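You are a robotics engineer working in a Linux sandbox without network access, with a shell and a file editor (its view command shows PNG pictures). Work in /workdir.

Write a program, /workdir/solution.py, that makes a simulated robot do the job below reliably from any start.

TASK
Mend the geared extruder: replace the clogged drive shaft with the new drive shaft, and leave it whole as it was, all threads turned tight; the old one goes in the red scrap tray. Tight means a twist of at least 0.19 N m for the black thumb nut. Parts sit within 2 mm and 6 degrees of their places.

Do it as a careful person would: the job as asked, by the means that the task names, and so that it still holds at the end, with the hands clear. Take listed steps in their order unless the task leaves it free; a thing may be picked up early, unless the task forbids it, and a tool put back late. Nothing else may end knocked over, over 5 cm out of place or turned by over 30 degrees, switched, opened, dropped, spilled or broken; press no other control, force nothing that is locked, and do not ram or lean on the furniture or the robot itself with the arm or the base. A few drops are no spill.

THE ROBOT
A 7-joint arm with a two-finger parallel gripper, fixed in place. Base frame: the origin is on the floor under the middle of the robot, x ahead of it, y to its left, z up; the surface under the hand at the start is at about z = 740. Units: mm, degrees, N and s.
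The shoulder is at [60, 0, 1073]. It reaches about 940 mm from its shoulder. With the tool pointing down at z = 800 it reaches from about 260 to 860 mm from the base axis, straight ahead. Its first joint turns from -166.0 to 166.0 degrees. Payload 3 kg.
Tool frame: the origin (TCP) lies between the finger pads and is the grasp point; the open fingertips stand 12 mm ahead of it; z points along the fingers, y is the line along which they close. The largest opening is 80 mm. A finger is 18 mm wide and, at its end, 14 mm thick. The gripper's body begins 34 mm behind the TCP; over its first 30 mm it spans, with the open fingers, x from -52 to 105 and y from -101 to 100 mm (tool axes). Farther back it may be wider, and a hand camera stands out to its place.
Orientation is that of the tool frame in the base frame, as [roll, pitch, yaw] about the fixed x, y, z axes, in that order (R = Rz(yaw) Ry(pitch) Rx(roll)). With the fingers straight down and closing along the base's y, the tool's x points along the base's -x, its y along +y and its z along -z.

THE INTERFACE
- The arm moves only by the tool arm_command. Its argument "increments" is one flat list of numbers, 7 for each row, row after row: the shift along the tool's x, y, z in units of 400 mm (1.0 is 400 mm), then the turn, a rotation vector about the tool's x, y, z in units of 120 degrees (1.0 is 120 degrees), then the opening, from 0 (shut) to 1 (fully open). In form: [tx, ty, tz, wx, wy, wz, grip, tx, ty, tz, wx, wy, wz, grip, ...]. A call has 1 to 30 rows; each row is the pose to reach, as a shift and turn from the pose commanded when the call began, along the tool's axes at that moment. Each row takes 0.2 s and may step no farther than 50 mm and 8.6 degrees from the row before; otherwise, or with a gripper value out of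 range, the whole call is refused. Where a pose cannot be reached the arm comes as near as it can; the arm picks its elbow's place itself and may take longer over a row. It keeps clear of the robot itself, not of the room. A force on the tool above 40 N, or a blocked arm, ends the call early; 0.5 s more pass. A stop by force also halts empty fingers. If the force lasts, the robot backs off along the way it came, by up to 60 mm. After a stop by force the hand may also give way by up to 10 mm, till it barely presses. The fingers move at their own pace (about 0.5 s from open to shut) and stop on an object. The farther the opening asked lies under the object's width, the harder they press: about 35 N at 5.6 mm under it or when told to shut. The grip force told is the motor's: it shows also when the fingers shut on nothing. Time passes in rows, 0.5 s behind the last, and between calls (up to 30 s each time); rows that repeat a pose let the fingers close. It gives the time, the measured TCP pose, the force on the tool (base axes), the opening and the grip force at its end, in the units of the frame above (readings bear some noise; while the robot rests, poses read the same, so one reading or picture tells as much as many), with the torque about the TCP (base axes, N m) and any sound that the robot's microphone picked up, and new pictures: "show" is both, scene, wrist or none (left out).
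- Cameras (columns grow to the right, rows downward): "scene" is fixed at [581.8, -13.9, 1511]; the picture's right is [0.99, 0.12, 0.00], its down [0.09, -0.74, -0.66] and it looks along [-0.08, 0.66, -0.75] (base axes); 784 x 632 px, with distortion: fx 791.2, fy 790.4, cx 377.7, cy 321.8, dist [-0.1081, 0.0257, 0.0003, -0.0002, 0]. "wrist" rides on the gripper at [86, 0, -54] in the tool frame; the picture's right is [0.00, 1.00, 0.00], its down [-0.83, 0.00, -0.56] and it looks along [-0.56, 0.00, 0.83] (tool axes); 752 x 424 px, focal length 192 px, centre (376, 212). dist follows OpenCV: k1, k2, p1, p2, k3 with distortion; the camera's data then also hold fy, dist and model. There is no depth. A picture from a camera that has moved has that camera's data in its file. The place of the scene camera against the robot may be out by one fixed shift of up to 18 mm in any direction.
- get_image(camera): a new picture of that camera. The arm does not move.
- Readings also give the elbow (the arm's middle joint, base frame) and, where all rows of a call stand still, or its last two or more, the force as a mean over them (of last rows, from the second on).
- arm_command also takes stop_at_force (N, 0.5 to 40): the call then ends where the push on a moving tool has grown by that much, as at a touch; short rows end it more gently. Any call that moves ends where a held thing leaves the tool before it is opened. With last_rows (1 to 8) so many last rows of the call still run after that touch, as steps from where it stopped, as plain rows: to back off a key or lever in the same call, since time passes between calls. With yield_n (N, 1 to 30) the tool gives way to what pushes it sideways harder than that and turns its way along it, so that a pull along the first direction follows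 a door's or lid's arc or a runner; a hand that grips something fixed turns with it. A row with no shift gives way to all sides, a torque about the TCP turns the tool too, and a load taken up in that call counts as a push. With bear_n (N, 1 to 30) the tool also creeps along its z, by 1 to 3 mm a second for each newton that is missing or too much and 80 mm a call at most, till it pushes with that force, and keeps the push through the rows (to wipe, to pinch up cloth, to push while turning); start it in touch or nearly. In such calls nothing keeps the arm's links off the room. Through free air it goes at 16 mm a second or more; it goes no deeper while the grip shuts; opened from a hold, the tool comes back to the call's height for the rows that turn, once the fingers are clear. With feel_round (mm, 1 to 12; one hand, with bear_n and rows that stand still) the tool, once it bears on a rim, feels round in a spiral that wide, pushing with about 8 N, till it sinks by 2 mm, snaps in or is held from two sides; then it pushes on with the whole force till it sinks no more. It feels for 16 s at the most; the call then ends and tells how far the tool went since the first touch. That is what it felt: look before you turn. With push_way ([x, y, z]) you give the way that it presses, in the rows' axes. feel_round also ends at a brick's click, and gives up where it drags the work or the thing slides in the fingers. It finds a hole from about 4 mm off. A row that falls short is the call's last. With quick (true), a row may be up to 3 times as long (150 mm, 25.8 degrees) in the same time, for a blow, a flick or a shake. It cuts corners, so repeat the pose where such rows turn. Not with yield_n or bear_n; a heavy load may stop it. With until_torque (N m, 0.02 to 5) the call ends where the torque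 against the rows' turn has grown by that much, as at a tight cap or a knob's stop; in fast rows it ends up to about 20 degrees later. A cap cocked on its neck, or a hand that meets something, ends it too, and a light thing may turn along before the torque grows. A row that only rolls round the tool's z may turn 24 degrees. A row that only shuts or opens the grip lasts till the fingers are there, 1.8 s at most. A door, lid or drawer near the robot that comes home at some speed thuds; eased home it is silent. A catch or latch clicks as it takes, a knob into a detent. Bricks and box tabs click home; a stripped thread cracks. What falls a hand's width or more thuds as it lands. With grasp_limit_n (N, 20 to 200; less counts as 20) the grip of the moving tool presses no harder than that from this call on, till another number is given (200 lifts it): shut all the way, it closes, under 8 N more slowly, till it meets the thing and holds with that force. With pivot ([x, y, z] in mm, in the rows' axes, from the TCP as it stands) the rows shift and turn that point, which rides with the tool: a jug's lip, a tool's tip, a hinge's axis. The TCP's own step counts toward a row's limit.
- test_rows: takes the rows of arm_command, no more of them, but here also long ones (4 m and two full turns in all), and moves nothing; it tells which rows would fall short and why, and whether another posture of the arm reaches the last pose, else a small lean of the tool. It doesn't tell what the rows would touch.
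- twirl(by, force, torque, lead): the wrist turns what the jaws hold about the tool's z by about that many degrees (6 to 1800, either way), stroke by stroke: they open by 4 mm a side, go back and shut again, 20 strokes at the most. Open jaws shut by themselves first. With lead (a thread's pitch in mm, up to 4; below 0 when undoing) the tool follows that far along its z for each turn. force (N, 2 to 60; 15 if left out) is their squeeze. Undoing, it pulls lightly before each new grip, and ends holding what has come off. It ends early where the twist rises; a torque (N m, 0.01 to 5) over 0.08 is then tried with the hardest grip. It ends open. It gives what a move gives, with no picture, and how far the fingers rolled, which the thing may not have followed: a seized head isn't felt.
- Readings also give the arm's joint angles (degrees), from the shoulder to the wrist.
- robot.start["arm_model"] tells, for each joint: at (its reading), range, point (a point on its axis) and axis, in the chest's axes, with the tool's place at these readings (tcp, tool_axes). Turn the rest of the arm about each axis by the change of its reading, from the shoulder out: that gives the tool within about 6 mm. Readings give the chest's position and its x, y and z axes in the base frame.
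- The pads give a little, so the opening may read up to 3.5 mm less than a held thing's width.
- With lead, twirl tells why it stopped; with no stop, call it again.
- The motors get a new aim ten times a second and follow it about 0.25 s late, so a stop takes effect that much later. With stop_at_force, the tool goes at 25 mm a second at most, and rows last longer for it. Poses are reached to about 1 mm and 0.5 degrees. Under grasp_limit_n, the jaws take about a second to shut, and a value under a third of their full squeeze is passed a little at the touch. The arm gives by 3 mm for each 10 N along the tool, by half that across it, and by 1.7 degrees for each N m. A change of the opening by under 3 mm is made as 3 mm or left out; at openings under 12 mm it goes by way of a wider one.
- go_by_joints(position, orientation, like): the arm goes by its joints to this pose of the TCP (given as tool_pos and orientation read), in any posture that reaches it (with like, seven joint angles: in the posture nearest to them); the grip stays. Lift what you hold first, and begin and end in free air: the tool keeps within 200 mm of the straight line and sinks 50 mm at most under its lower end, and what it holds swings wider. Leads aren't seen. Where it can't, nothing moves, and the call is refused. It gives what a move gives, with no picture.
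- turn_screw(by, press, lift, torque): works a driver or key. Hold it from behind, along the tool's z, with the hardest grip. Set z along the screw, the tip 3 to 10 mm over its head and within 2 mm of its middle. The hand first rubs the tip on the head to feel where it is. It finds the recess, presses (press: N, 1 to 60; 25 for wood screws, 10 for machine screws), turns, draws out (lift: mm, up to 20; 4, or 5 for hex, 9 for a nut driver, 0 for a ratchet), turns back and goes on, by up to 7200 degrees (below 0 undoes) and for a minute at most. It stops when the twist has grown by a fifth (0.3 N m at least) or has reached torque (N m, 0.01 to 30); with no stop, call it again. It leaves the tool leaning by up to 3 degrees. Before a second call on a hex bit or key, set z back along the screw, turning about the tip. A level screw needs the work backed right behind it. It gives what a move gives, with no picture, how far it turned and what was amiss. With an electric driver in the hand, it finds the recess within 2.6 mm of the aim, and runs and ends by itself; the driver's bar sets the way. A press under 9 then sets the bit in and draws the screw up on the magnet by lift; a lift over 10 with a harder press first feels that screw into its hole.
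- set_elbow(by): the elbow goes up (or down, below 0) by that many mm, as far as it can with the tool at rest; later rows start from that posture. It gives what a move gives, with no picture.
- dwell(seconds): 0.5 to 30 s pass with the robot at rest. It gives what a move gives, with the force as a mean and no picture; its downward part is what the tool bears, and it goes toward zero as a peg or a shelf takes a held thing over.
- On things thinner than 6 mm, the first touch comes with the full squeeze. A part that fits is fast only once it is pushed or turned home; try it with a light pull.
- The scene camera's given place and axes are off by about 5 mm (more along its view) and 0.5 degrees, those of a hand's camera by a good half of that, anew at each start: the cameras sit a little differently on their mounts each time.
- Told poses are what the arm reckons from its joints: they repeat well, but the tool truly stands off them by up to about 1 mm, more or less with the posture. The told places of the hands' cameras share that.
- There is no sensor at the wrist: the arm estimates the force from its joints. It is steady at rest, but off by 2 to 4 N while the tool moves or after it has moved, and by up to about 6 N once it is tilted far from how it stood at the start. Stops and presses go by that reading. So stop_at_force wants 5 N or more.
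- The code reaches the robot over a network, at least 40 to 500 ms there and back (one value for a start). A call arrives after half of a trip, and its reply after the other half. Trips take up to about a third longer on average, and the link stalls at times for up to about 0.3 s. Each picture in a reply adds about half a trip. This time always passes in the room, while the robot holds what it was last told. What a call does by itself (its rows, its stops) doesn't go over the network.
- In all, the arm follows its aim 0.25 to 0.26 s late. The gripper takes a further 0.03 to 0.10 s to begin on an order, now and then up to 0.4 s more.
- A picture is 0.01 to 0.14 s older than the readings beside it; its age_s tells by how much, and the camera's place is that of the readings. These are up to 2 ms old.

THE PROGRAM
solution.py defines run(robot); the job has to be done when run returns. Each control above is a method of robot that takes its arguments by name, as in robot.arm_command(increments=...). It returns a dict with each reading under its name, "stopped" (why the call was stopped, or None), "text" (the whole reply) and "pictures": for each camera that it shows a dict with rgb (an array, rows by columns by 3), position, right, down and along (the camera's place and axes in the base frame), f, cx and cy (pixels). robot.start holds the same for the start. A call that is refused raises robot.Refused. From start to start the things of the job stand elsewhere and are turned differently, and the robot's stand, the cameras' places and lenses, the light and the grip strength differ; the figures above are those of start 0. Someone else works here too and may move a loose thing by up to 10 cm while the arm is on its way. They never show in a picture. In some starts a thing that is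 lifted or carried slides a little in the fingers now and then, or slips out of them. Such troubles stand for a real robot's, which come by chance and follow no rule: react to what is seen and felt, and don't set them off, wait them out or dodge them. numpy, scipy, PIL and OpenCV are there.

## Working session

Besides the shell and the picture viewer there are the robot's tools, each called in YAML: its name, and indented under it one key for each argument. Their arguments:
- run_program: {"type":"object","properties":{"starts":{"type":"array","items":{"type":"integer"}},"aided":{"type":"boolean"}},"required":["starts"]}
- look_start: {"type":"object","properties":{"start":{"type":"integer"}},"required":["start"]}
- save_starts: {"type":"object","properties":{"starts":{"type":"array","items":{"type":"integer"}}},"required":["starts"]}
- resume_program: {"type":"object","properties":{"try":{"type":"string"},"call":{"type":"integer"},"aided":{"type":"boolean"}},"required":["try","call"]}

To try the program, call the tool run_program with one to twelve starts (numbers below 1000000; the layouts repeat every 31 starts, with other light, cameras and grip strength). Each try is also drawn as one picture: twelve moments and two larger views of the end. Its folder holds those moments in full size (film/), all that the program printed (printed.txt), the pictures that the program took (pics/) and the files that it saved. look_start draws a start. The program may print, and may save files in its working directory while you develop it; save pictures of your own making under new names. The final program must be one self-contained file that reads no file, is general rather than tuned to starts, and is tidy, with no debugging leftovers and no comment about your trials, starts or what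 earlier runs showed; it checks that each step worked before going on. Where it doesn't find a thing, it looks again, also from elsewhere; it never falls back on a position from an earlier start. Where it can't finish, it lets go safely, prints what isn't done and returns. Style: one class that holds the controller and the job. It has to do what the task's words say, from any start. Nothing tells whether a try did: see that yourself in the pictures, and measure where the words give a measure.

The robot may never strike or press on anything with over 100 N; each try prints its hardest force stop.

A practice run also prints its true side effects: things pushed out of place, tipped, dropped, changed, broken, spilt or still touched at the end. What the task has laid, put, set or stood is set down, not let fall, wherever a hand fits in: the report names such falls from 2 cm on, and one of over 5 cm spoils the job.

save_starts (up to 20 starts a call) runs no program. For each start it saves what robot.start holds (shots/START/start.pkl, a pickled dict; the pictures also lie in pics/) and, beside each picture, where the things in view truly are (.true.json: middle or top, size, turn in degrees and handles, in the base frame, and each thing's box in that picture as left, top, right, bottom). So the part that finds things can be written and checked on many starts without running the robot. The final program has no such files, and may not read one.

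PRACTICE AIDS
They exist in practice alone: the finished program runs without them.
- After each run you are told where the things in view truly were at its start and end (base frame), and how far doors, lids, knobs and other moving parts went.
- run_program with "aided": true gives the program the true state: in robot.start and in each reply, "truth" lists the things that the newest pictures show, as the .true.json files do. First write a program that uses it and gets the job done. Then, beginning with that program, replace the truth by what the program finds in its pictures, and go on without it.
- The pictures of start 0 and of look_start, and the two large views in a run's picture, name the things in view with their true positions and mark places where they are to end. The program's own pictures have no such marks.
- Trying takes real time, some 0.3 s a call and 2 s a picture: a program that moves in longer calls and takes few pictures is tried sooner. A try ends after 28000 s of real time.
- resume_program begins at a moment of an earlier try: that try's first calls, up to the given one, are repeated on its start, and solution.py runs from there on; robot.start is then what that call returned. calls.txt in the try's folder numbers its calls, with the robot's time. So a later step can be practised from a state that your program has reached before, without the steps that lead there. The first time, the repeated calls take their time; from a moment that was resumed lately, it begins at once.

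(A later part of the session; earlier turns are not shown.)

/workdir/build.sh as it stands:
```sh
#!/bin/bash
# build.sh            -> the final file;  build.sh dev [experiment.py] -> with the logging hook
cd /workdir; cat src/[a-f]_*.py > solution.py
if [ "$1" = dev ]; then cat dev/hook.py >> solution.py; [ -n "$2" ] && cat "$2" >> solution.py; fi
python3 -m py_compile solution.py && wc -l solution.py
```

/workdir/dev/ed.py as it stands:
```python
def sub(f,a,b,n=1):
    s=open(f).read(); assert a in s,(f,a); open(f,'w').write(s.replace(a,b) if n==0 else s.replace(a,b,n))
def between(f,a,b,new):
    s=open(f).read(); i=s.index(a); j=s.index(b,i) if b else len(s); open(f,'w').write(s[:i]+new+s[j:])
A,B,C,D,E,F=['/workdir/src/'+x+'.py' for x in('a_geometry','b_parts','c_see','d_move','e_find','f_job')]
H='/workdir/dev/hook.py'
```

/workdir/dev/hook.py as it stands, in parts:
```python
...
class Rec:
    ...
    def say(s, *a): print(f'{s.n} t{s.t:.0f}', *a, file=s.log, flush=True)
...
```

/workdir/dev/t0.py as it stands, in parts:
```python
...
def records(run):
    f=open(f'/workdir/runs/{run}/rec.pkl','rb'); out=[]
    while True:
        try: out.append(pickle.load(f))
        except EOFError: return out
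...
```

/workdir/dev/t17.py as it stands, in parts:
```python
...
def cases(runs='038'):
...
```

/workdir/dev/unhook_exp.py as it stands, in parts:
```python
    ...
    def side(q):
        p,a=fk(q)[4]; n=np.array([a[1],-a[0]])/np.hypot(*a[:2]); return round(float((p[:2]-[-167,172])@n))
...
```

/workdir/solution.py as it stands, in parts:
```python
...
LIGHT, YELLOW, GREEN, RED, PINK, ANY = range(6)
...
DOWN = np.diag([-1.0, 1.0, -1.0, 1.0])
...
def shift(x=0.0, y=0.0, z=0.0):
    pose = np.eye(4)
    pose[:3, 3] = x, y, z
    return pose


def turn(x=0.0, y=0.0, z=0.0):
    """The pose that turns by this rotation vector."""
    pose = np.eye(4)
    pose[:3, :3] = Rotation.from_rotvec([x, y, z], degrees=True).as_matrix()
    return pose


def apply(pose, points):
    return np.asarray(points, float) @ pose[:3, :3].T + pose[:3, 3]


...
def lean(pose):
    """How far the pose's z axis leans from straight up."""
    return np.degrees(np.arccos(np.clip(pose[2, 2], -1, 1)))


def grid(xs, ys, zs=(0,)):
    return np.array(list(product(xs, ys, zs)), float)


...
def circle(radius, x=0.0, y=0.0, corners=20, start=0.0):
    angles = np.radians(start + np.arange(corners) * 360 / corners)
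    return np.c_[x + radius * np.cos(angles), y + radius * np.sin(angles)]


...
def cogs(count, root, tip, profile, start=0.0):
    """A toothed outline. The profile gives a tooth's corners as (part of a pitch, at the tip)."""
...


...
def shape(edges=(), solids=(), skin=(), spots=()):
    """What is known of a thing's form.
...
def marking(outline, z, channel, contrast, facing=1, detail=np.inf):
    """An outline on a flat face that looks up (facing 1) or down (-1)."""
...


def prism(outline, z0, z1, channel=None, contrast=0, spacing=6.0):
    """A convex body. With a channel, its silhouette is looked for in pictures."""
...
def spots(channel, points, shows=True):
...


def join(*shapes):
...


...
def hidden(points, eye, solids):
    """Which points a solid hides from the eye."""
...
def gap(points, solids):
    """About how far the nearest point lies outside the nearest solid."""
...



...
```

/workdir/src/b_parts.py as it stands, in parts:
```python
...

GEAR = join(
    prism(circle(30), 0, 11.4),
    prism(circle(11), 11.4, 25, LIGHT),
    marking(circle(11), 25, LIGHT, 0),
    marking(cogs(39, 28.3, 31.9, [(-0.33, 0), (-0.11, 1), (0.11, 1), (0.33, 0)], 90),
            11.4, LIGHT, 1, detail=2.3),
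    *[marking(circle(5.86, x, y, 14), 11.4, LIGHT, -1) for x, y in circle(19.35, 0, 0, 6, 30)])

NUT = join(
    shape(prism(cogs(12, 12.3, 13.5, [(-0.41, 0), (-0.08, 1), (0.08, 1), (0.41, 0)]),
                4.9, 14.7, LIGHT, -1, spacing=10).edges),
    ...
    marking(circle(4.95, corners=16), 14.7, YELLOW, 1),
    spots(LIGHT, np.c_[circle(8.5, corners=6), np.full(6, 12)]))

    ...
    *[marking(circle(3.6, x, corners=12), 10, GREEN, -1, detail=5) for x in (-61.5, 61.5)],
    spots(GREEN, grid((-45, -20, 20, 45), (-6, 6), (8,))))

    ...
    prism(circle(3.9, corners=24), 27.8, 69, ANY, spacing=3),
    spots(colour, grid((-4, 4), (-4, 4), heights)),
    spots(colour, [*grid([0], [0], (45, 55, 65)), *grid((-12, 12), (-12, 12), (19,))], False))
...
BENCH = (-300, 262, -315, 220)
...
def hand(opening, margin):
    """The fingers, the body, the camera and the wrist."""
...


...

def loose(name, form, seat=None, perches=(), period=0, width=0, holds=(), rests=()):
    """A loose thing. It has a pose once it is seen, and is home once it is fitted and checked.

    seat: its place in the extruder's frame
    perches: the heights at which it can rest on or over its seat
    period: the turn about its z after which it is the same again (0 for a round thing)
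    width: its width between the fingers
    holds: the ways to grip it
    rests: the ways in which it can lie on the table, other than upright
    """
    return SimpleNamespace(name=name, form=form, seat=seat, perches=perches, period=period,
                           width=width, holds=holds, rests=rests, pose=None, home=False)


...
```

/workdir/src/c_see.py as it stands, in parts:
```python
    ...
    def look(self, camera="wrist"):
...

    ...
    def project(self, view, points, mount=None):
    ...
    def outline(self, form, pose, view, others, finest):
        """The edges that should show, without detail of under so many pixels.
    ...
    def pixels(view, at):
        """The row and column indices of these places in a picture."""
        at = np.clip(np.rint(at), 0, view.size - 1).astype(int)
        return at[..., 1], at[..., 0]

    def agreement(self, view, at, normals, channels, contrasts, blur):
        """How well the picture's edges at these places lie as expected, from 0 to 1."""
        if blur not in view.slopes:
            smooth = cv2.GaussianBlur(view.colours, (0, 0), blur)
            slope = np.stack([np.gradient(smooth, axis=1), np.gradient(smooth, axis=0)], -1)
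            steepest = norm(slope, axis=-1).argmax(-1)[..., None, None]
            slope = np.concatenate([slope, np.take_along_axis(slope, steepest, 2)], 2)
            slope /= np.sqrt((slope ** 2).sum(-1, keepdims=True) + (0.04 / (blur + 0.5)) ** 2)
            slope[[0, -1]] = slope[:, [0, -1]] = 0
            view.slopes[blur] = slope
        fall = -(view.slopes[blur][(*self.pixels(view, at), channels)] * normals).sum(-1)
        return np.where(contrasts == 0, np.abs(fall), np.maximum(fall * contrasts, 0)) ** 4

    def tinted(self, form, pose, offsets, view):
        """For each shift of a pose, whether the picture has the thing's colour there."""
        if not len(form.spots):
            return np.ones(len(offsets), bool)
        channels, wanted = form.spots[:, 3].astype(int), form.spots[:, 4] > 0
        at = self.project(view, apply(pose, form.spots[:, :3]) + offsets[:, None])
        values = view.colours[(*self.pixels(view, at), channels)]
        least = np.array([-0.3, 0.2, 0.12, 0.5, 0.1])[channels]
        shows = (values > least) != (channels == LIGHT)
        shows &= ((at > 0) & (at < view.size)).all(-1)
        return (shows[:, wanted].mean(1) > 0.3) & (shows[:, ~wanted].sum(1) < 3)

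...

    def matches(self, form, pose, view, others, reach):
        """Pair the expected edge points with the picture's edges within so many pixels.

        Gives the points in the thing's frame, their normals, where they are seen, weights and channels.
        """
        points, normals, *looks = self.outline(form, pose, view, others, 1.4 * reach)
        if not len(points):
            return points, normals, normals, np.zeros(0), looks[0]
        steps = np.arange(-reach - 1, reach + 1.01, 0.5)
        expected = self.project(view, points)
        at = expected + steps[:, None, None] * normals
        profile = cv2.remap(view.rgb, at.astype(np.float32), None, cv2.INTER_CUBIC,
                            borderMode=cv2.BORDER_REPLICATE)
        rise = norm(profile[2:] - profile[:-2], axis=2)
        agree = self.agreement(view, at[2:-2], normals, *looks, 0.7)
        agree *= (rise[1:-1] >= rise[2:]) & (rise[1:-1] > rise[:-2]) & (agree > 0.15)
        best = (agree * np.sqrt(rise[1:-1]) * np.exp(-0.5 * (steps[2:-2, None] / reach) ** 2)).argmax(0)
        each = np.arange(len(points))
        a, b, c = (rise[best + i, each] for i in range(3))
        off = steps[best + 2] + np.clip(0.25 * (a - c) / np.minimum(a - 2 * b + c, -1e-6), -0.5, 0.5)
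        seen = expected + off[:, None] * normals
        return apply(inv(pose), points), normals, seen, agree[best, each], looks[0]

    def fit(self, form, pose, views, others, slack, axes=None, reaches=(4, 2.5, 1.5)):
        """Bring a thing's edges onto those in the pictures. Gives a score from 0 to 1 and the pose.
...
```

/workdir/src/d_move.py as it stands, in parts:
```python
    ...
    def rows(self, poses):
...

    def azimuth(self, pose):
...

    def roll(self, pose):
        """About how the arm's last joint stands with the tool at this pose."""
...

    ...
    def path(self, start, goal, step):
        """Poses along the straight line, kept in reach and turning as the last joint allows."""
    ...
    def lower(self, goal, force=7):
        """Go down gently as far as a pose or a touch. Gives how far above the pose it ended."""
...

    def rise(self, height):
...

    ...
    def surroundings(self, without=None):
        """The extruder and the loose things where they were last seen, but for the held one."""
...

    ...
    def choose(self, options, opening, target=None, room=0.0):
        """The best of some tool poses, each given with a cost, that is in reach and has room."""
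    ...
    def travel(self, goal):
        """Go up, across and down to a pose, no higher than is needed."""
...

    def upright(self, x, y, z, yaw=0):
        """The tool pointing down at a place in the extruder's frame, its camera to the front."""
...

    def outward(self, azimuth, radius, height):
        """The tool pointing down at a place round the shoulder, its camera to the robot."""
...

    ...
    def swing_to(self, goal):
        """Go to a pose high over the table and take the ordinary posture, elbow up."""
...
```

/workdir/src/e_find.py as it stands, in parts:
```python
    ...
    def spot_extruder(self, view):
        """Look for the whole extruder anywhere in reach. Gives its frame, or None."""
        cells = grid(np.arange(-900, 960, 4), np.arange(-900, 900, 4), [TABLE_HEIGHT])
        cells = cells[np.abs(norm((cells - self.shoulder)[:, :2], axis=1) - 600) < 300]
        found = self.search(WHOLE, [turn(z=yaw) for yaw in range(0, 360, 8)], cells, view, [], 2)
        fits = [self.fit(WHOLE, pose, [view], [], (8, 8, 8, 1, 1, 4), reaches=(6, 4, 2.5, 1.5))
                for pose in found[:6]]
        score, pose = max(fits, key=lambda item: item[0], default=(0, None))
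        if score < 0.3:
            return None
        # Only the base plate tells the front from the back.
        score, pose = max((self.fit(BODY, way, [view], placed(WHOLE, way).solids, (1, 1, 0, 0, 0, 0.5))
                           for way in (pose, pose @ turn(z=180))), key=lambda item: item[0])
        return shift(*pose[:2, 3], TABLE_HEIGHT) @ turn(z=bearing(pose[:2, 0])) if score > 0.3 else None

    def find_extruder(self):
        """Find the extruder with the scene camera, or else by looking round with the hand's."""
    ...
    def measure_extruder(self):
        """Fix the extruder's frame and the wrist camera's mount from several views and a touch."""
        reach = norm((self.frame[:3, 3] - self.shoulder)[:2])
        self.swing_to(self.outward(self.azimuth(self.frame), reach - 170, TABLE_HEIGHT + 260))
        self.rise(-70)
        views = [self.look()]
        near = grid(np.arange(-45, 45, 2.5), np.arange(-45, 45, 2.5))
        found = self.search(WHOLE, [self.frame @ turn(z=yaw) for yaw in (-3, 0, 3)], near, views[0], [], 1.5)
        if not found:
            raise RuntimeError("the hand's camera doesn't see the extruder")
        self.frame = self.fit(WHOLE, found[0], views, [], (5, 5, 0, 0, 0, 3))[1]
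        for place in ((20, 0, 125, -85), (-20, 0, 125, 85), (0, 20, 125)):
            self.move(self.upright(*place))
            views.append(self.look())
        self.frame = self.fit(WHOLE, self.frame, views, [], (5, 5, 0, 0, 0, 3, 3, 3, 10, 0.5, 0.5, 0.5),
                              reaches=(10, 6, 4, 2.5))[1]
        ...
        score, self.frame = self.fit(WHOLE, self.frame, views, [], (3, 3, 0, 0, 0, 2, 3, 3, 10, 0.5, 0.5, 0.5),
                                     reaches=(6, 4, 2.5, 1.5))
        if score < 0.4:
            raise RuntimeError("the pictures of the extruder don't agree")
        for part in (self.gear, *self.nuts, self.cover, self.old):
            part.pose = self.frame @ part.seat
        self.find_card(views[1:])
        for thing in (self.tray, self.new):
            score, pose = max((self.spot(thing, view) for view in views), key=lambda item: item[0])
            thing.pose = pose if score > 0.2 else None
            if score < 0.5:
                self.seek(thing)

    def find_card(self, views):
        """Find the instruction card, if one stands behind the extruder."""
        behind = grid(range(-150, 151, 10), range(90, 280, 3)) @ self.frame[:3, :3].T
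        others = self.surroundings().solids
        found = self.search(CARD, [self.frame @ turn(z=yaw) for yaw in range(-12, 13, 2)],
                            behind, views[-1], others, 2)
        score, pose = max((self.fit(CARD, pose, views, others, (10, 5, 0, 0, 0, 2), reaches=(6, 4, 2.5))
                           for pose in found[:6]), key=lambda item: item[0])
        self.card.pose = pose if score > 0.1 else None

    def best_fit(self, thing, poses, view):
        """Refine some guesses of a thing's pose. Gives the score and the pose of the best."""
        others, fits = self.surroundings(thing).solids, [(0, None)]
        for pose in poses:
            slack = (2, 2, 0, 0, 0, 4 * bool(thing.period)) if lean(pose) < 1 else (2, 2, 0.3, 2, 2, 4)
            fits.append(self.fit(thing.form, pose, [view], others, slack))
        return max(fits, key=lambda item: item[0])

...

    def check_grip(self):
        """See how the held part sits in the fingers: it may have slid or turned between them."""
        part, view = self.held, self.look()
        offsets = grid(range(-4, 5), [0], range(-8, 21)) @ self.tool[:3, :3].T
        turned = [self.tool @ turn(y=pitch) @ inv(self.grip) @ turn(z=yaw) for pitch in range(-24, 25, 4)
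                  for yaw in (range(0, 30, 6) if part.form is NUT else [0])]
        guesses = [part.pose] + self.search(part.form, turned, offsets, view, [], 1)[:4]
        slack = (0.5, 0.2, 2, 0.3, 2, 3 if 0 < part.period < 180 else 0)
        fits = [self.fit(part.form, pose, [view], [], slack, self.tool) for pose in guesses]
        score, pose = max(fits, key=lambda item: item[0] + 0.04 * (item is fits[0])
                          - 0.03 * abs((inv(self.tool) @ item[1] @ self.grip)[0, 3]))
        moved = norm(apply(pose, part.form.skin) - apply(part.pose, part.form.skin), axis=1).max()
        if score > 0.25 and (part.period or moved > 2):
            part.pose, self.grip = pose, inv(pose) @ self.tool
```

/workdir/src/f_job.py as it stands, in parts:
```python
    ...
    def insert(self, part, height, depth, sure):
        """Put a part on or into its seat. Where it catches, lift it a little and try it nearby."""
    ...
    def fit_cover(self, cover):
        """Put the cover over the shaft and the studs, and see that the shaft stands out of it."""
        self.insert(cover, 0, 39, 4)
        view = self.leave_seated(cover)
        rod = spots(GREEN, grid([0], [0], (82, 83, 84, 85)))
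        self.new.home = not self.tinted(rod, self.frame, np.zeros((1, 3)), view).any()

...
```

View /tmp/a.png

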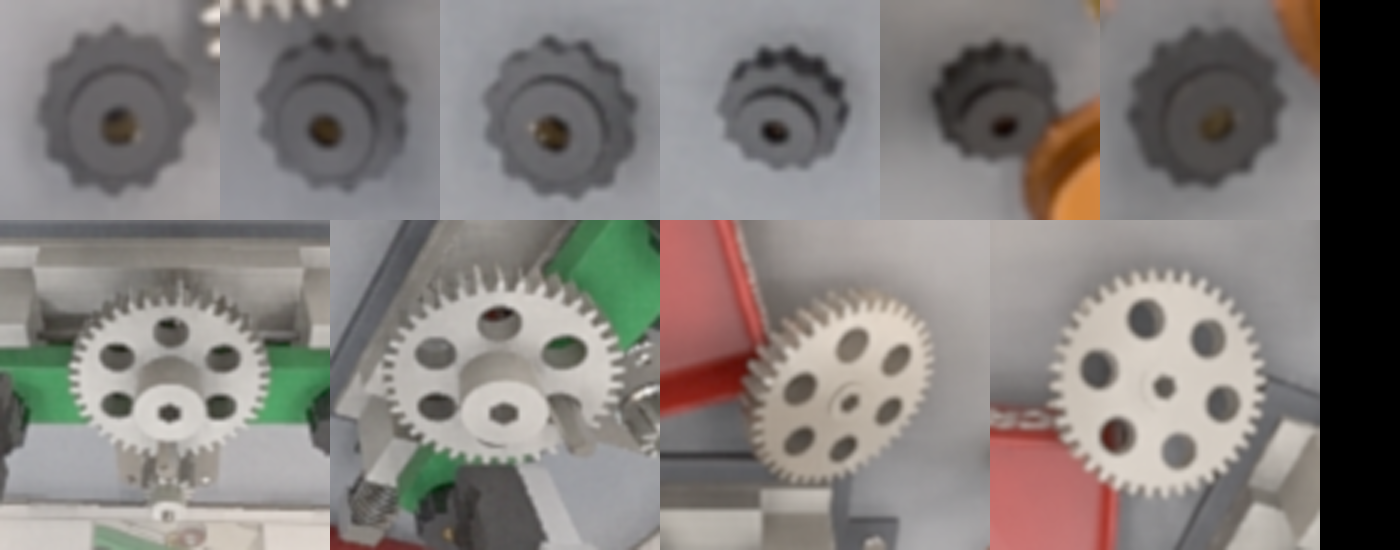

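```bash
cd /workdir/dev; cp -r ../src /tmp/src_037; python3 - <<'E'
from ed import *
between(C,'    def tinted(','    def matches(','''    def tinted(self, form, pose, offsets, views):
        """For each shift of a pose, whether two pictures (or the only one) have its colour there."""
        if not len(form.spots):
            return np.ones(len(offsets), bool)
        channels, wanted = form.spots[:, 3].astype(int), form.spots[:, 4] > 0
        least, votes = np.array([-0.3, 0.2, 0.12, 0.5, 0.1])[channels], 0
        for view in views:
            at = self.project(view, apply(pose, form.spots[:, :3]) + offsets[:, None])
            shows = (view.colours[(*self.pixels(view, at), channels)] > least) != (channels == LIGHT)
            shows &= ((at > 0) & (at < view.size)).all(-1)
            votes += (shows[:, wanted].mean(1) > 0.3) & (shows[:, ~wanted].sum(1) < 3)
        return votes >= min(2, len(views))

    def search(self, form, poses, offsets, views, others, blur):
        """Try each pose at each shift. Gives the best of every 40 mm tile, best first."""
        tiles = np.unique(np.rint(offsets / 40), axis=0, return_inverse=True)[1].ravel()
        found = []
        for pose in poses:
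            likely = self.tinted(form, pose, offsets, views)
            for tile in np.unique(tiles[likely]):
                group = offsets[likely & (tiles == tile)]
                middle, worth = group.mean(0), 0
                for view in views:
                    edges = self.outline(form, shift(*middle) @ pose, view, others, 6 * blur)
                    points, *looks = (column[::len(column) // 120 + 1] for column in edges)
                    at = self.project(view, points + (group - middle)[:, None])
                    worth += self.agreement(view, at, *looks, blur).sum(1) / (len(points) + 10)
                found.append((worth.max(), shift(*group[worth.argmax()]) @ pose))
        return [pose for _, pose in sorted(found, key=lambda item: -item[0])]

''')
sub(E,'cells, view, [], 2)','cells, [view], [], 2)')
sub(E,'near, views[0], [], 1.5)','near, views, [], 1.5)')
sub(E,'behind, views[-1], others, 2)','behind, views[-1:], others, 2)')
sub(E,'turned, offsets, view, [], 1)','turned, offsets, [view], [], 1)')
sub(F,'np.zeros((1, 3)), view).any()','np.zeros((1, 3)), [view]).any()')
between(E,'    def best_fit(','    def check_grip(','''    def best_fit(self, thing, poses, views, loosely=0):
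        """Refine some guesses of a thing's pose. Gives the score and the pose of the best.

        A thing that stands upright keeps its height, unless it is fitted loosely.
        """
        others, fits = self.surroundings(thing).solids, [(0, None)]
        for pose in poses:
            give = 4 if loosely else 0.5 * (lean(pose) > 0.5)
            slack = (2 + give / 2, 2 + give / 2, give, 2 * give, 2 * give, 4 + give)
            fits.append(self.fit(thing.form, pose, views, others, slack,
                                 shift(*apply(pose, thing.form.skin.mean(0))),
                                 (6, 4, 2.5, 1.5)[not loosely:]))
        return max(fits, key=lambda item: item[0])

    def confirm(self, thing, view):
        """Whether a thing is within a few mm of where it was thought to be; refines its pose."""
        yaws = range(-16, 15, 4) if thing.period else [0]
        found = self.search(thing.form, [thing.pose @ turn(z=yaw) for yaw in yaws],
                            grid(range(-7, 8), range(-7, 8)), [view], self.surroundings(thing).solids, 1)
        score, pose = self.best_fit(thing, [thing.pose] + found[:3], [view])
        if score > 0.3:
            thing.pose = pose
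        return score > 0.3

    def on_seat(self, part):
        """Whether a part was last seen on or right over its seat."""
        return (part.pose is not None and lean(part.pose) < 10
                and norm((self.frame @ part.seat - part.pose)[:2, 3]) < 4)

    def cells(self, views, radius, step, heights):
        """Places on and over the bench, this near to where the hand stood for some pictures."""
        cells = apply(self.frame, grid(np.arange(*BENCH[:2], step), np.arange(*BENCH[2:], step), heights))
        return cells[norm(cells[:, :2] - views[-1].tool[:2, 3], axis=1) < radius]

    def spot(self, thing, views):
        """The score and pose of the best match of a thing that rests on the table or on its seat."""
        turns = [turn(z=yaw) for yaw in range(0, thing.period or 1, 6)]
        poses = turns + [turn(z=yaw) @ rest for rest in thing.rests for yaw in range(0, 360, 8)]
        others = self.surroundings(thing).solids
        found = self.search(thing.form, poses, self.cells(views, 300, 2.5, [0]), views, others, 1.5)
        middle = thing.form.skin.mean(0, keepdims=True)
        found = [pose for pose in found[:40] if gap(apply(pose, middle), others) > 2][:8]
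        if not (thing is self.new and self.on_seat(self.old)):
            for height in thing.perches:
                poses = [self.frame @ shift(z=height) @ thing.seat @ pose for pose in turns]
                found += self.search(thing.form, poses, np.zeros((1, 3)), views, others, 1.5)[:2]
        return self.best_fit(thing, found, views)

    def spot_fallen(self, part, views):
        """The score and pose of the best match of a part that lies anyhow and at any height."""
        core = shape(spots=part.form.spots[:1])
        centred = shift(*-core.spots[:, :3].sum(0))
        radius, step = (150, 3) if len(core.spots) else (80, 4.5)
        cells = self.cells(views, radius, step, np.arange(0, 80, step))
        cells = cells[self.tinted(core, centred, cells, views)]
        others = self.surroundings(part).solids
        found = self.search(part.form, [pose @ centred for pose in part.tumbles], cells, views, others, 2)
        return self.best_fit(part, found[:12], views, loosely=True)

    def survey(self, x, y):
        """Three pictures of a place on the bench, each from another side."""
        views = []
        for yaw in (70, -70, 0):
            options = [(abs(back) / 3 + abs(more), self.upright(x, y - back, z, yaw + more) @ turn(y=tilt))
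                       for back, z, more, tilt in product(range(-90, 181, 30), (130, 160), (0, -20, 20), (0, -15))]
            self.travel(self.choose(options, self.opening))
            views.append(self.look())
        return views

    def seek(self, thing):
        """Look for a thing from above: where it last was, then from all round the extruder."""
        places = [(0, -100), (0, 110), (-170, -80), (170, -80), (-170, 90), (170, 90), (0, -240)]
        if thing.pose is not None:
            places.insert(0, (inv(self.frame) @ thing.pose)[:2, 3])
        for place in places:
            views = self.survey(*place)
            score, pose = self.spot(thing, views)
            if score > 0.38:
                thing.pose = pose
                return
        raise RuntimeError(f"the {thing.name} isn't to be seen")

''')
sub(E,'''            score, pose = max((self.spot(thing, view) for view in views), key=lambda item: item[0])
''','''            score, pose = self.spot(thing, views[1:])
''')
sub(B,'''    spots(LIGHT, np.c_''','''    marking(circle(8, corners=16), 0, ANY, 0, facing=-1),
    marking(circle(2.7, corners=12), 0, ANY, 0, facing=-1),
    spots(LIGHT, np.c_''')
sub(B,"spots(GREEN, grid((-45, -20, 20, 45), (-6, 6), (8,))))","spots(GREEN, grid((20, -20, -45, 45), (-6, 6), (8,))))")
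sub(B,"    spots(colour, grid((-4, 4), (-4, 4), heights)),","    spots(colour, [(0, 0, 19), *grid((-4, 4), (-4, 4), heights)]),")
between(B,"GEAR = join(","NUT = join",'''GEAR = join(
    prism(circle(30), 0, 11.4),
    prism(circle(11), 11.4, 25, LIGHT),
    marking(circle(11), 25, LIGHT, 0),
    *[marking(cogs(39, 28.3, 31.9, [(-0.33, 0), (-0.11, 1), (0.11, 1), (0.33, 0)], 90),
              z, LIGHT, 1, facing, detail=2.3) for z, facing in ((11.4, 1), (0, -1))],
    *[marking(circle(5.86, x, y, 14), z, LIGHT, -1, facing)
      for x, y in circle(19.35, 0, 0, 6, 30) for z, facing in ((11.4, 1), (0, -1))])

''')
sub(B,'def loose(','''def tumbles(tilts, step, yaws=(0,), least=0.01):
    """Attitudes that lean by these tilts, to all sides in steps of about so many degrees."""
    return [turn(z=way) @ turn(y=tilt) @ turn(z=yaw) for tilt, yaw in product(tilts, yaws)
            for way in np.arange(0, 360, step / max(np.sin(np.radians(tilt)), least))]


def loose(''')
E
cat > t18.py <<'E'
__name__='x'
exec(open('/workdir/dev/t17.py').read())
H = {'big': 12.5, 'lef': 7.5, 'rig': 7.5, 'bea': 5, 'clo': 34.5, 'new': 34.5}
def prep(m):
    m.gear.tumbles=tumbles((0,15,30,150,165,180),15,(0,15,30,45)); m.cover.tumbles=tumbles(range(0,25,6),6,least=1)
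    for n in m.nuts: n.tumbles=tumbles(range(0,181,30),30)
    m.old.tumbles=m.new.tumbles=tumbles(range(0,111,10),10)
def rep(m,part,r,c):
    if r[1] is None: return '0 none'
    return f"{r[0]:.2f} e{norm(apply(r[1],[0,0,H[part.name[:3]]])-c['truth']['centre']):5.1f} tilt{lean(r[1]):4.0f}"
want=sys.argv[1:]
for name,m,part,views,c in cases():
    if not any(w in part.name or w==name for w in want): continue
    prep(m); views=views[::-1]; t=time.time(); a=m.spot(part,views); t1=time.time(); b=m.spot_fallen(part,views)
    print(name,part.name[:5],'T',c['truth']['tilt'],'|',rep(m,part,a,c),f'{t1-t:.0f}s |',rep(m,part,b,c),f'{time.time()-t1:.0f}s',flush=True)
E
export OMP_NUM_THREADS=1 OPENBLAS_NUM_THREADS=1; timeout 560 python3 t18.py shaft cover > /tmp/o1 2>&1 & timeout 560 python3 t18.py nut > /tmp/o2 2>&1; wait; sort -k2,2 /tmp/o1; cat /tmp/o2
```

```text
34:100 beari T 0 | 0.61 e  0.6 tilt   0 7s | 0.62 e  1.0 tilt   0 68s
35:100 beari T 19 | 0.23 e  6.4 tilt   0 7s | 0.48 e  3.7 tilt   4 96s
37:90 beari T 0 | 0.62 e  1.6 tilt   0 8s | 0.62 e  1.6 tilt   1 137s
34:117 clogg T 90 | 0.36 e  0.8 tilt  89 9s | 0.35 e  7.4 tilt  88 11s
35:117 clogg T 0 | 0 none 9s | 0 none 1s
37:122 clogg T 53 | 0.25 e 25.8 tilt  90 11s | 0.37 e  3.6 tilt  37 16s
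34:135 new d T 81 | 0.32 e  3.8 tilt  90 16s | 0.43 e  0.9 tilt  83 41s
35:154 new d T 78 | 0.22 e 21.8 tilt  90 16s | 0.44 e  0.8 tilt  79 62s
34:61 left  T 0 | 0.75 e  1.0 tilt   0 4s | 0.76 e  1.4 tilt   3 43s
34:82 right T 0 | 0.76 e  1.4 tilt   0 4s | 0.76 e  1.5 tilt   1 52s
35:61 left  T 0 | 0.74 e  1.0 tilt   0 4s | 0.77 e  1.6 tilt   0 53s
35:82 right T 180 | 0.09 e  0.9 tilt   0 4s | 0.64 e  1.2 tilt 178 72s
36:49 left  T 0 | 0.72 e  1.1 tilt   0 3s | 0.76 e  1.5 tilt   0 43s
36:70 right T 180 | 0.11 e  1.6 tilt   0 4s | 0.66 e  1.6 tilt 179 54s
37:51 left  T 180 | 0.14 e  3.2 tilt   0 4s | 0.61 e  2.1 tilt 180 67s
37:73 right T 0 | 0.71 e  1.1 tilt   0 4s | 0.74 e  1.0 tilt   1 54s
38:50 left  T 0 | 0.72 e  1.1 tilt   0 4s | 0.75 e  0.3 tilt   1 48s
```

```bash
cd /workdir/dev; python3 - <<'E'
from ed import *
between(A,'def hidden(','def gap(','''def hidden(points, eye, solids):
    """Which points a solid hides from the eye."""
    planes, firsts = np.vstack(solids), np.cumsum([0] + [len(body) for body in solids[:-1]])
    rate = planes[:, :3] @ (points - eye).T
    reach = (planes[:, 3] - 0.3 - planes[:, :3] @ eye)[:, None] / np.where(rate, rate, 1e-9)
    enters = np.maximum.reduceat(np.where(rate < 0, reach, 0), firsts)
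    leaves = np.minimum.reduceat(np.where(rate < 0, 1, reach), firsts)
    return (enters < leaves).any(0)


''')
E
export OMP_NUM_THREADS=1 OPENBLAS_NUM_THREADS=1; python3 -m cProfile -s tottime t18.py 35:82 34:135 | head -22 | cut -c1-130
```

```text
34:135 new d T 81 | 0.32 e  3.8 tilt  90 14s | 0.43 e  0.9 tilt  83 29s
35:82 right T 180 | 0.09 e  0.9 tilt   0 3s | 0.64 e  1.2 tilt 178 61s
         17035829 function calls (17011343 primitive calls) in 115.034 seconds

   Ordered by: internal time

   ncalls  tottime  percall  cumtime  percall filename:lineno(function)
   254952   22.407    0.000   28.357    0.000 <string>:362(project)
   410087   16.848    0.000   16.848    0.000 {method 'reduce' of 'numpy.ufunc' objects}
    35826   16.273    0.000   28.611    0.001 <string>:398(agreement)
    71652    6.879    0.000    6.879    0.000 {method 'reduceat' of 'numpy.ufunc' objects}
    35826    6.836    0.000   16.221    0.000 <string>:167(hidden)
        7    6.183    0.883  100.479   14.354 <string>:424(search)
      411    5.179    0.013   16.361    0.040 <string>:411(tinted)
    38460    4.333    0.000    4.333    0.000 _methods.py:98(_clip)
   318557    2.962    0.000    3.734    0.000 <string>:36(turn)
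    35826    2.876    0.000   35.782    0.001 <string>:371(outline)
   290778    2.421    0.000    7.065    0.000 <string>:355(camera)
    36123    2.014    0.000    5.247    0.000 <string>:155(placed)
   103908    1.505    0.000    2.027    0.000 _index_tricks_impl.py:344(__getitem__)
   680270    1.376    0.000    1.865    0.000 _twodim_base_impl.py:176(eye)
   439536    1.118    0.000    1.122    0.000 {built-in method numpy.array}
```

```bash
cd /workdir/dev; python3 - <<'E'
from ed import *
sub(C,'''        fall = -(view.slopes[blur][(*self.pixels(view, at), channels)] * normals).sum(-1)
        return np.where(contrasts == 0, np.abs(fall), np.maximum(fall * contrasts, 0)) ** 4
''','''        rise = np.einsum("...i,...i", view.slopes[blur][(*self.pixels(view, at), channels)], normals)
        return np.square(rise * rise) * (rise * contrasts <= 0)
''')
sub(C,'''        at = np.clip(np.rint(at), 0, view.size - 1).astype(int)
        return at[..., 1], at[..., 0]
''','''        return [np.clip(at[..., i] + 0.5, 0, view.size[i] - 1).astype(int) for i in (1, 0)]
''')
sub(E,'radius, step = (150, 3) if len(core.spots) else (80, 4.5)','radius, step = (150, 4) if len(core.spots) else (80, 5)')
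E
export OMP_NUM_THREADS=1 OPENBLAS_NUM_THREADS=1; (python3 t18.py shaft cover > /tmp/o1 2>&1 & python3 t18.py gear 35:82 36:70 37:51 39:66 40:66 > /tmp/o2 2>&1; wait; sort -k2,2 /tmp/o1; sort -k2,2 /tmp/o2)
```

```text
Still running in the background as job /tmp/bash_jobs.1000/e07f7002cc3a (pid 5760).
```

```bash
cd /workdir/dev; cat > x4.py <<'E'
def EXPERIMENT(m, r):
    m.find_extruder(); m.measure_extruder(); m.jaws = 30
    for tilt, x, y, yaw in [(t, 0, -130, 0) for t in (0, 15, 25, 30, 35, 40, 50, -15, -30, -40, -45, -50, -55)] + [(t, 0, -130, 90) for t in (-45, -60, -70)]:
        base = m.upright(x, y, 0, yaw) @ turn(y=-tilt)
        low = -apply(base, hand(30, 0).skin)[:, 2].min() + m.frame[2, 3]
        try:
            m.travel(shift(z=low + 12) @ base); m.lower(shift(z=0) @ base, 6)
        except InterruptedError as e: r.say('ERR', e)
        r.say('LEAN', tilt, yaw, 'cam z', (base[2, 0]).round(2), 'model', round(low, 1), 'touch', round(m.tool[2, 3] - m.frame[2, 3], 1), round(lean(m.tool @ DOWN), 1), 'roll', round(m.roll(m.tool)), m.last_joint)
        if tilt in (35, -50, -70): m.look('scene')
        m.rise(25)
    m.rise(60)
E
sleep 420; cat /tmp/o1 /tmp/o2 | wc -l
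```

```text
34
```

```bash
cd /workdir; cat /tmp/bash_jobs.1000/e07f7002cc3a/stdout; ./build.sh dev dev/x4.py
```

```text
34:100 beari T 0 | 0.61 e  0.6 tilt   0 5s | 0.62 e  1.0 tilt   0 27s
35:100 beari T 19 | 0.23 e  6.4 tilt   0 5s | 0.48 e  3.7 tilt   4 39s
37:90 beari T 0 | 0.62 e  1.6 tilt   0 6s | 0.62 e  1.6 tilt   1 54s
38:86 beari T 0 | 0.57 e  1.7 tilt   0 5s | 0.61 e  0.9 tilt   1 35s
39:83 beari T 0 | 0.64 e  0.8 tilt   0 6s | 0.64 e  0.7 tilt   1 49s
40:106 beari T 0 | 0.59 e  0.9 tilt   0 5s | 0.61 e  0.9 tilt   0 36s
41:85 beari T 0 | 0.60 e  1.1 tilt   0 5s | 0.61 e  1.2 tilt   0 34s
34:117 clogg T 90 | 0.36 e  0.8 tilt  89 9s | 0.36 e  7.3 tilt  85 5s
35:117 clogg T 0 | 0 none 8s | 0 none 0s
37:122 clogg T 53 | 0.25 e 25.8 tilt  90 10s | 0.38 e  4.2 tilt  42 8s
38:102 clogg T 0 | 0 none 8s | 0 none 0s
39:113 clogg T 0 | 0 none 9s | 0 none 0s
40:123 clogg T 90 | 0.33 e  1.7 tilt  90 9s | 0.36 e  1.4 tilt  91 5s
41:102 clogg T 0 | 0.13 e156.1 tilt  90 8s | 0.23 e161.0 tilt  16 2s
34:135 new d T 81 | 0.32 e  3.8 tilt  90 13s | 0.42 e  1.0 tilt  83 22s
35:154 new d T 78 | 0.22 e 21.8 tilt  90 13s | 0.43 e  0.8 tilt  79 26s
37:139 new d T 78 | 0.22 e134.1 tilt  90 12s | 0.45 e  1.1 tilt  75 29s
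38:139 new d T 87 | 0.36 e  1.7 tilt  89 14s | 0.41 e  0.2 tilt  89 24s
39:149 new d T 67 | 0.35 e168.5 tilt  90 13s | 0.51 e  2.0 tilt  70 23s
40:141 new d T 0 | 0.51 e  1.1 tilt   0 11s | 0.58 e  0.8 tilt   1 30s
41:119 new d T 0 | 0.53 e  1.3 tilt   0 12s | 0.55 e  1.2 tilt   0 38s
34:26 big g T 0 | 0.61 e  1.4 tilt   0 27s | 0.62 e 12.8 tilt 180 63s
35:26 big g T 0 | 0.64 e  0.8 tilt   0 26s | 0.66 e 13.1 tilt 180 76s
36:26 big g T 12 | 0.18 e202.8 tilt   0 28s | 0.68 e  1.2 tilt  12 92s
37:30 big g T 153 | 0.06 e119.2 tilt   0 28s | 0.63 e  2.3 tilt 154 87s
38:27 big g T 0 | 0.63 e  1.2 tilt   0 26s | 0.70 e  0.7 tilt   0 93s
39:27 big g T 0 | 0.65 e  0.8 tilt   0 27s | 0.66 e 13.0 tilt 180 70s
40:45 big g T 0 | 0.68 e  0.7 tilt   0 26s | 0.70 e 12.9 tilt 180 82s
41:27 big g T 0 | 0.67 e  1.2 tilt   0 25s | 0.71 e 13.0 tilt 180 86s
37:51 left  T 180 | 0.14 e  3.2 tilt   0 3s | 0.61 e  2.1 tilt 179 26s
40:66 left  T 0 | 0.72 e  0.6 tilt   0 2s | 0.74 e  1.1 tilt   1 18s
35:82 right T 180 | 0.09 e  0.9 tilt   0 3s | 0.64 e  1.2 tilt 179 30s
36:70 right T 180 | 0.11 e  1.6 tilt   0 2s | 0.66 e  1.6 tilt 179 23s
39:66 right T 0 | 0.59 e  1.1 tilt   0 3s | 0.55 e  2.0 tilt   4 22s
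1196 solution.py
```

run_program:
  starts: [44]

```text
start 44: the program ran to its end; ended at 149 s after 83 calls; force stops 2, the hardest at 40 N; side effects: none; picture: runs/039_start44/film.png
truly, at the start (base frame, mm): idler bearing middle [50.0, 618.0, 775.0], turned 0.0 degrees; new drive shaft middle [55.0, 803.0, 775.0], turned 23.0 degrees; green bearing cover middle [50.0, 640.0, 791.0], turned 0.0 degrees; small white gear middle [50.0, 681.0, 807.0], turned 90.0 degrees; big white gear middle [50.0, 640.0, 808.0], turned 0.0 degrees; black thumb nut middle [-12.0, 640.0, 803.0], turned 0.0 degrees; black thumb nut middle [112.0, 640.0, 803.0], turned 0.0 degrees; clogged drive shaft middle [50.0, 640.0, 790.0], turned 0.0 degrees; red scrap tray top [255.0, 655.0, 744.0], turned 0.0 degrees; orange shaft holder middle [-120.0, 655.0, 747.0], turned 0.0 degrees
truly, at the end (base frame, mm): idler bearing middle [50.0, 618.0, 775.0], turned 0.0 degrees; new drive shaft middle [55.0, 803.0, 775.0], turned 23.0 degrees; green bearing cover middle [50.0, 640.0, 791.0], turned 0.0 degrees; small white gear middle [50.0, 681.0, 807.0], turned 90.0 degrees; big white gear middle [50.0, 641.0, 808.0], turned 0.0 degrees; black thumb nut middle [-12.0, 640.0, 803.0], turned 0.0 degrees; black thumb nut middle [112.0, 640.0, 803.0], turned 0.0 degrees; clogged drive shaft middle [50.0, 640.0, 790.0], turned 0.0 degrees; red scrap tray top [255.0, 655.0, 744.0], turned 0.0 degrees; orange shaft holder middle [-120.0, 655.0, 747.0], turned 0.0 degrees; red scrap tray middle [255.0, 655.0, 754.0], turned 0.0 degrees; narrow terminal block middle [-276.0, 640.0, 754.0], turned 0.0 degrees; wide terminal block middle [-310.0, 640.0, 754.0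], turned 0.0 degrees; brown pizza box inner wall middle [430.0, 560.0, 741.0], turned to 0.0 degrees (shut 90.0, open 0.0); white plug holder middle [-330.0, 640.0, 745.0], turned 0.0 degrees; white thumb nut middle [-295.0, 735.0, 747.0], turned 0.0 degrees
truly, parts that move: brown pizza box inner wall turns from 90 (shut) to 0 (open) degrees: 0 at the start, 0 to 0 on the way, 0 at the end; brown pizza box wall top turns from 90 (shut) to 0 (open) degrees: -0 at the start, -0 to -0 on the way, -0 at the end
t 148.6 calls 83 cpu 28
```

```bash
cd /workdir; grep "LEAN\|ERR\|above\|blocked" runs/039_start44/log.txt | cut -c1-200; ls runs/039_start44/pics | grep scene.png
```

```text
16 t56 LEAN 0 0 cam z 0.0 model 12.0 touch 12.3 0.1 roll 2 9.5
20 t62 LEAN 15 0 cam z -0.26 model 13.9 touch 14.1 14.7 roll 1 13.7
24 t68 LEAN 25 0 cam z -0.42 model 14.8 touch 14.9 25.1 roll 1 14.0
28 t74 LEAN 30 0 cam z -0.5 model 24.7 touch 15.2 29.8 roll 1 12.4
32 t79 LEAN 35 0 cam z -0.57 model 34.4 touch 41.8 33.0 roll 1 2.1
36 t83 ERR the arm fell short of a pose
36 t83 LEAN 40 0 cam z -0.64 model 43.9 touch 67.1 34.6 roll 1 2.2
39 t86 ERR the arm fell short of a pose
39 t86 LEAN 50 0 cam z -0.77 model 61.8 touch 92.6 36.6 roll 1 3.4
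43 t93 LEAN -15 0 cam z 0.26 model 13.9 touch 14.2 14.8 roll 1 2.5
47 t99 LEAN -30 0 cam z 0.5 model 14.9 touch 15.0 29.9 roll 1 2.4
51 t105 LEAN -40 0 cam z 0.64 model 15.0 touch 15.1 40.2 roll 1 2.5
56 t111 LEAN -45 0 cam z 0.71 model 14.8 touch 23.5 44.5 roll 1 2.7
60 t116 ERR stopped in row 2: the force on the tool passed its limit at 40 N (the readings are from after the stop); the commanded pose is now the measured one
60 t116 LEAN -50 0 cam z 0.77 model 17.3 touch 37.0 49.9 roll 1 3.1
65 t121 ERR stopped in row 2: the force on the tool passed its limit at 40 N (the readings are from after the stop); the commanded pose is now the measured one
65 t121 LEAN -55 0 cam z 0.82 model 22.5 touch 51.2 55.2 roll 1 3.3
70 t131 LEAN -45 90 cam z 0.71 model 14.8 touch 14.5 45.2 roll -89 -26.3
75 t138 LEAN -60 90 cam z 0.87 model 27.5 touch 22.0 59.6 roll -89 -22.1
80 t146 LEAN -70 90 cam z 0.94 model 36.9 touch 33.5 70.2 roll -89 -20.8
000_scene.png
043_scene.png
077_scene.png
100_scene.png
```

```bash
cd /workdir; python3 -c "
import cv2,numpy as np
a=[cv2.imread(f'runs/039_start44/pics/{n}_scene.png') for n in ('077','100')]
cv2.imwrite('/tmp/a.png',np.hstack([cv2.resize(i,None,fx=.85,fy=.85,interpolation=cv2.INTER_AREA) for i in a]))"; grep -n "^5[4-9]\|^6[0-5]" runs/039_start44/log.txt | cut -c1-130; python3 - <<'E'
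exec(open('/workdir/dev/t0.py').read())
rec=records('039_start44')
for i in (26,30,32,51,56,60,65,70,75,80):
    o=rec[i][2]; print(i,o.get('tool_pos'),o.get('joint angles'),o.get('elbow'),o.get('wrist_torque'),o.get('contact_force'))
E
```

```text
64:54 t109    move>follow arm_c [  -0.1 -129.8   50.3] q7 2.6 F [-1.0, -2.1, 0.6] op 30.0  
65:55 t110    move>follow arm_c [   0.3 -130.2   26.6] q7 2.6 F [-2.1, -3.2, 1.2] op 30.0  
66:56 t111    lower>follow arm_c [  -0.2 -128.8   23.5] q7 2.7 F [0.0, -3.9, -0.1] op 30.0 TOUCH 
67:56 t111 LEAN -45 0 cam z 0.71 model 14.8 touch 23.5 44.5 roll 1 2.7
68:57 t112    move>follow arm_c [  -0.1 -129.5   48.6] q7 3.0 F [0.6, -1.6, -1.1] op 30.0  
69:58 t114    move>follow arm_c [  -0.1 -129.7   58.4] q7 3.0 F [1.7, 0.3, 1.0] op 30.0  
70:59 t115    move>follow arm_c [  -0.2 -131.2   58.4] q7 3.0 F [0.9, -2.8, 0.0] op 30.0  
71:60 t116    move>follow arm_c [  -0.3 -131.1   37. ] q7 3.1 F [0.7, -1.3, 2.7] op 30.0 stopped in row 2: the force on the tool p
72:60 t116 ERR stopped in row 2: the force on the tool passed its limit at 40 N (the readings are from after the stop); the comman
73:60 t116 LEAN -50 0 cam z 0.77 model 17.3 touch 37.0 49.9 roll 1 3.1
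74:62 t118    move>follow arm_c [  -0.  -130.8   62.1] q7 3.1 F [0.1, -3.0, 1.6] op 30.0  
75:63 t119    move>follow arm_c [  -0.2 -131.1   72. ] q7 3.2 F [0.1, -1.4, 0.4] op 30.0  
76:64 t120    move>follow arm_c [   0.3 -129.6   72.3] q7 3.2 F [1.7, -2.8, 0.9] op 30.0  
77:65 t121    move>follow arm_c [  -0.  -129.6   51.2] q7 3.3 F [-0.7, -5.3, 1.0] op 30.0 stopped in row 2: the force on the tool 
78:65 t121 ERR stopped in row 2: the force on the tool passed its limit at 40 N (the readings are from after the stop); the comman
79:65 t121 LEAN -55 0 cam z 0.82 model 22.5 touch 51.2 55.2 roll 1 3.3
26 [49.9, 510.3, 780.8] [101.1, 32.4, -11.5, 146.2, -9.6, -28.3, 12.5] [29.7, 236.1, 1295.9] [-0.12, -0.19, -0.23] [-1.4, 1.4, -0.3]
30 [49.9, 510.5, 786.6] [100.7, 31.4, -11.1, 146.7, -9.0, -28.0, 11.7] [32.3, 232.0, 1301.0] [-0.37, -0.02, -0.07] [0.1, 1.2, 1.2]
32 [50.3, 511.7, 782.4] [93.8, 33.3, -2.4, 146.7, -0.2, -33.0, 2.1] [47.9, 242.2, 1291.9] [-0.17, -0.17, -0.16] [-0.4, 0.7, 0.5]
51 [50.0, 510.1, 755.7] [87.2, 46.1, 4.1, 98.1, -2.0, 76.1, 2.5] [67.9, 285.0, 1233.0] [0.21, 0.04, 0.11] [0.2, -2.7, 1.1]
56 [49.8, 511.8, 764.1] [86.7, 48.2, 4.7, 93.4, -2.2, 83.0, 2.7] [70.0, 290.1, 1221.9] [0.17, 0.1, 0.06] [0.0, -3.9, -0.1]
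60 [49.7, 509.5, 777.6] [86.7, 50.4, 5.2, 88.4, -2.9, 91.4, 3.1] [69.2, 296.1, 1211.1] [0.02, 0.05, 0.25] [0.7, -1.3, 2.7]
65 [50.0, 511.0, 791.8] [86.4, 53.2, 5.7, 82.2, -2.8, 100.0, 3.3] [71.0, 302.1, 1196.0] [0.37, 0.11, 0.3] [-0.7, -5.3, 1.0]
70 [49.8, 511.0, 755.1] [93.4, 37.1, 9.2, 119.9, -63.8, 58.1, -26.3] [32.1, 254.1, 1275.8] [0.1, 0.09, -0.08] [-2.0, 1.6, 3.2]
75 [50.7, 510.2, 762.6] [99.1, 41.6, 8.5, 115.1, -66.3, 72.9, -22.1] [5.0, 265.0, 1254.8] [0.1, 0.16, 0.13] [0.9, 1.7, 2.5]
80 [50.2, 511.0, 774.1] [103.2, 45.0, 7.7, 111.6, -67.8, 83.6, -20.8] [-15.2, 271.2, 1239.0] [0.06, 0.21, -0.16] [-1.3, 2.7, 3.6]
```

View /tmp/a.png

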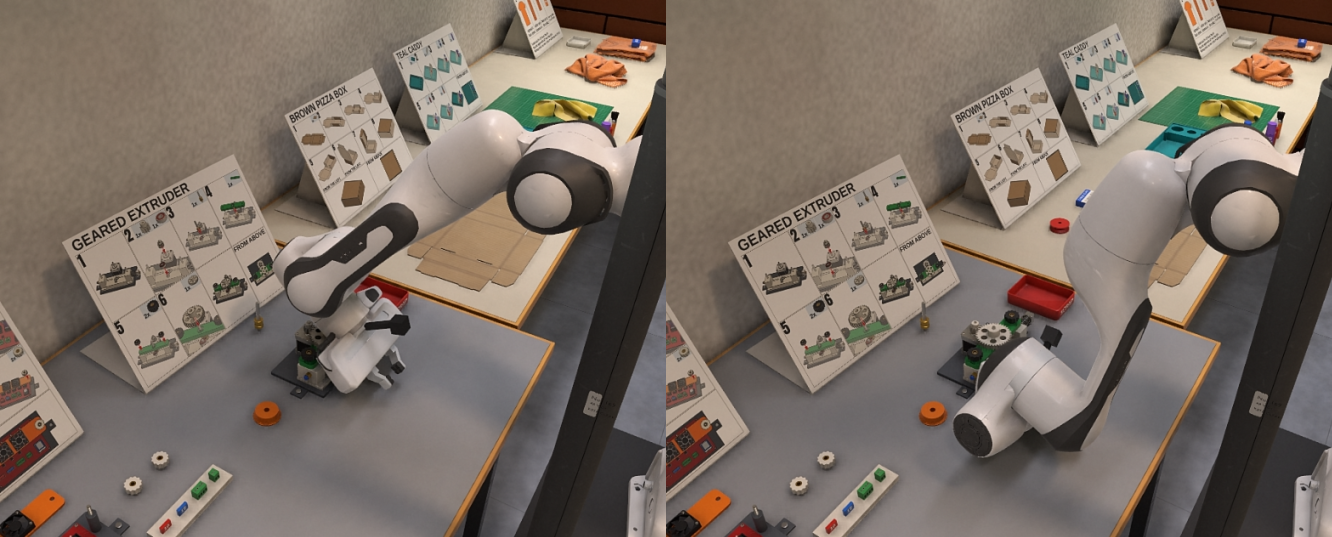

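```bash
cd /workdir/dev
cat > x4.py <<'E'
def EXPERIMENT(m, r):
    m.swing_to(m.outward(m.azimuth(m.tool), 500, 900))
    for tilt in (-20, -60, 60):
        p = m.path(m.aim, shift(z=-100) @ m.aim @ turn(y=tilt), 40)
        o = r.test_rows(increments=m.rows(p)); print({k: v for k, v in o.items() if k != 'pictures'})
E
cd ..; ./build.sh dev dev/x4.py
```

```text
1189 solution.py
```

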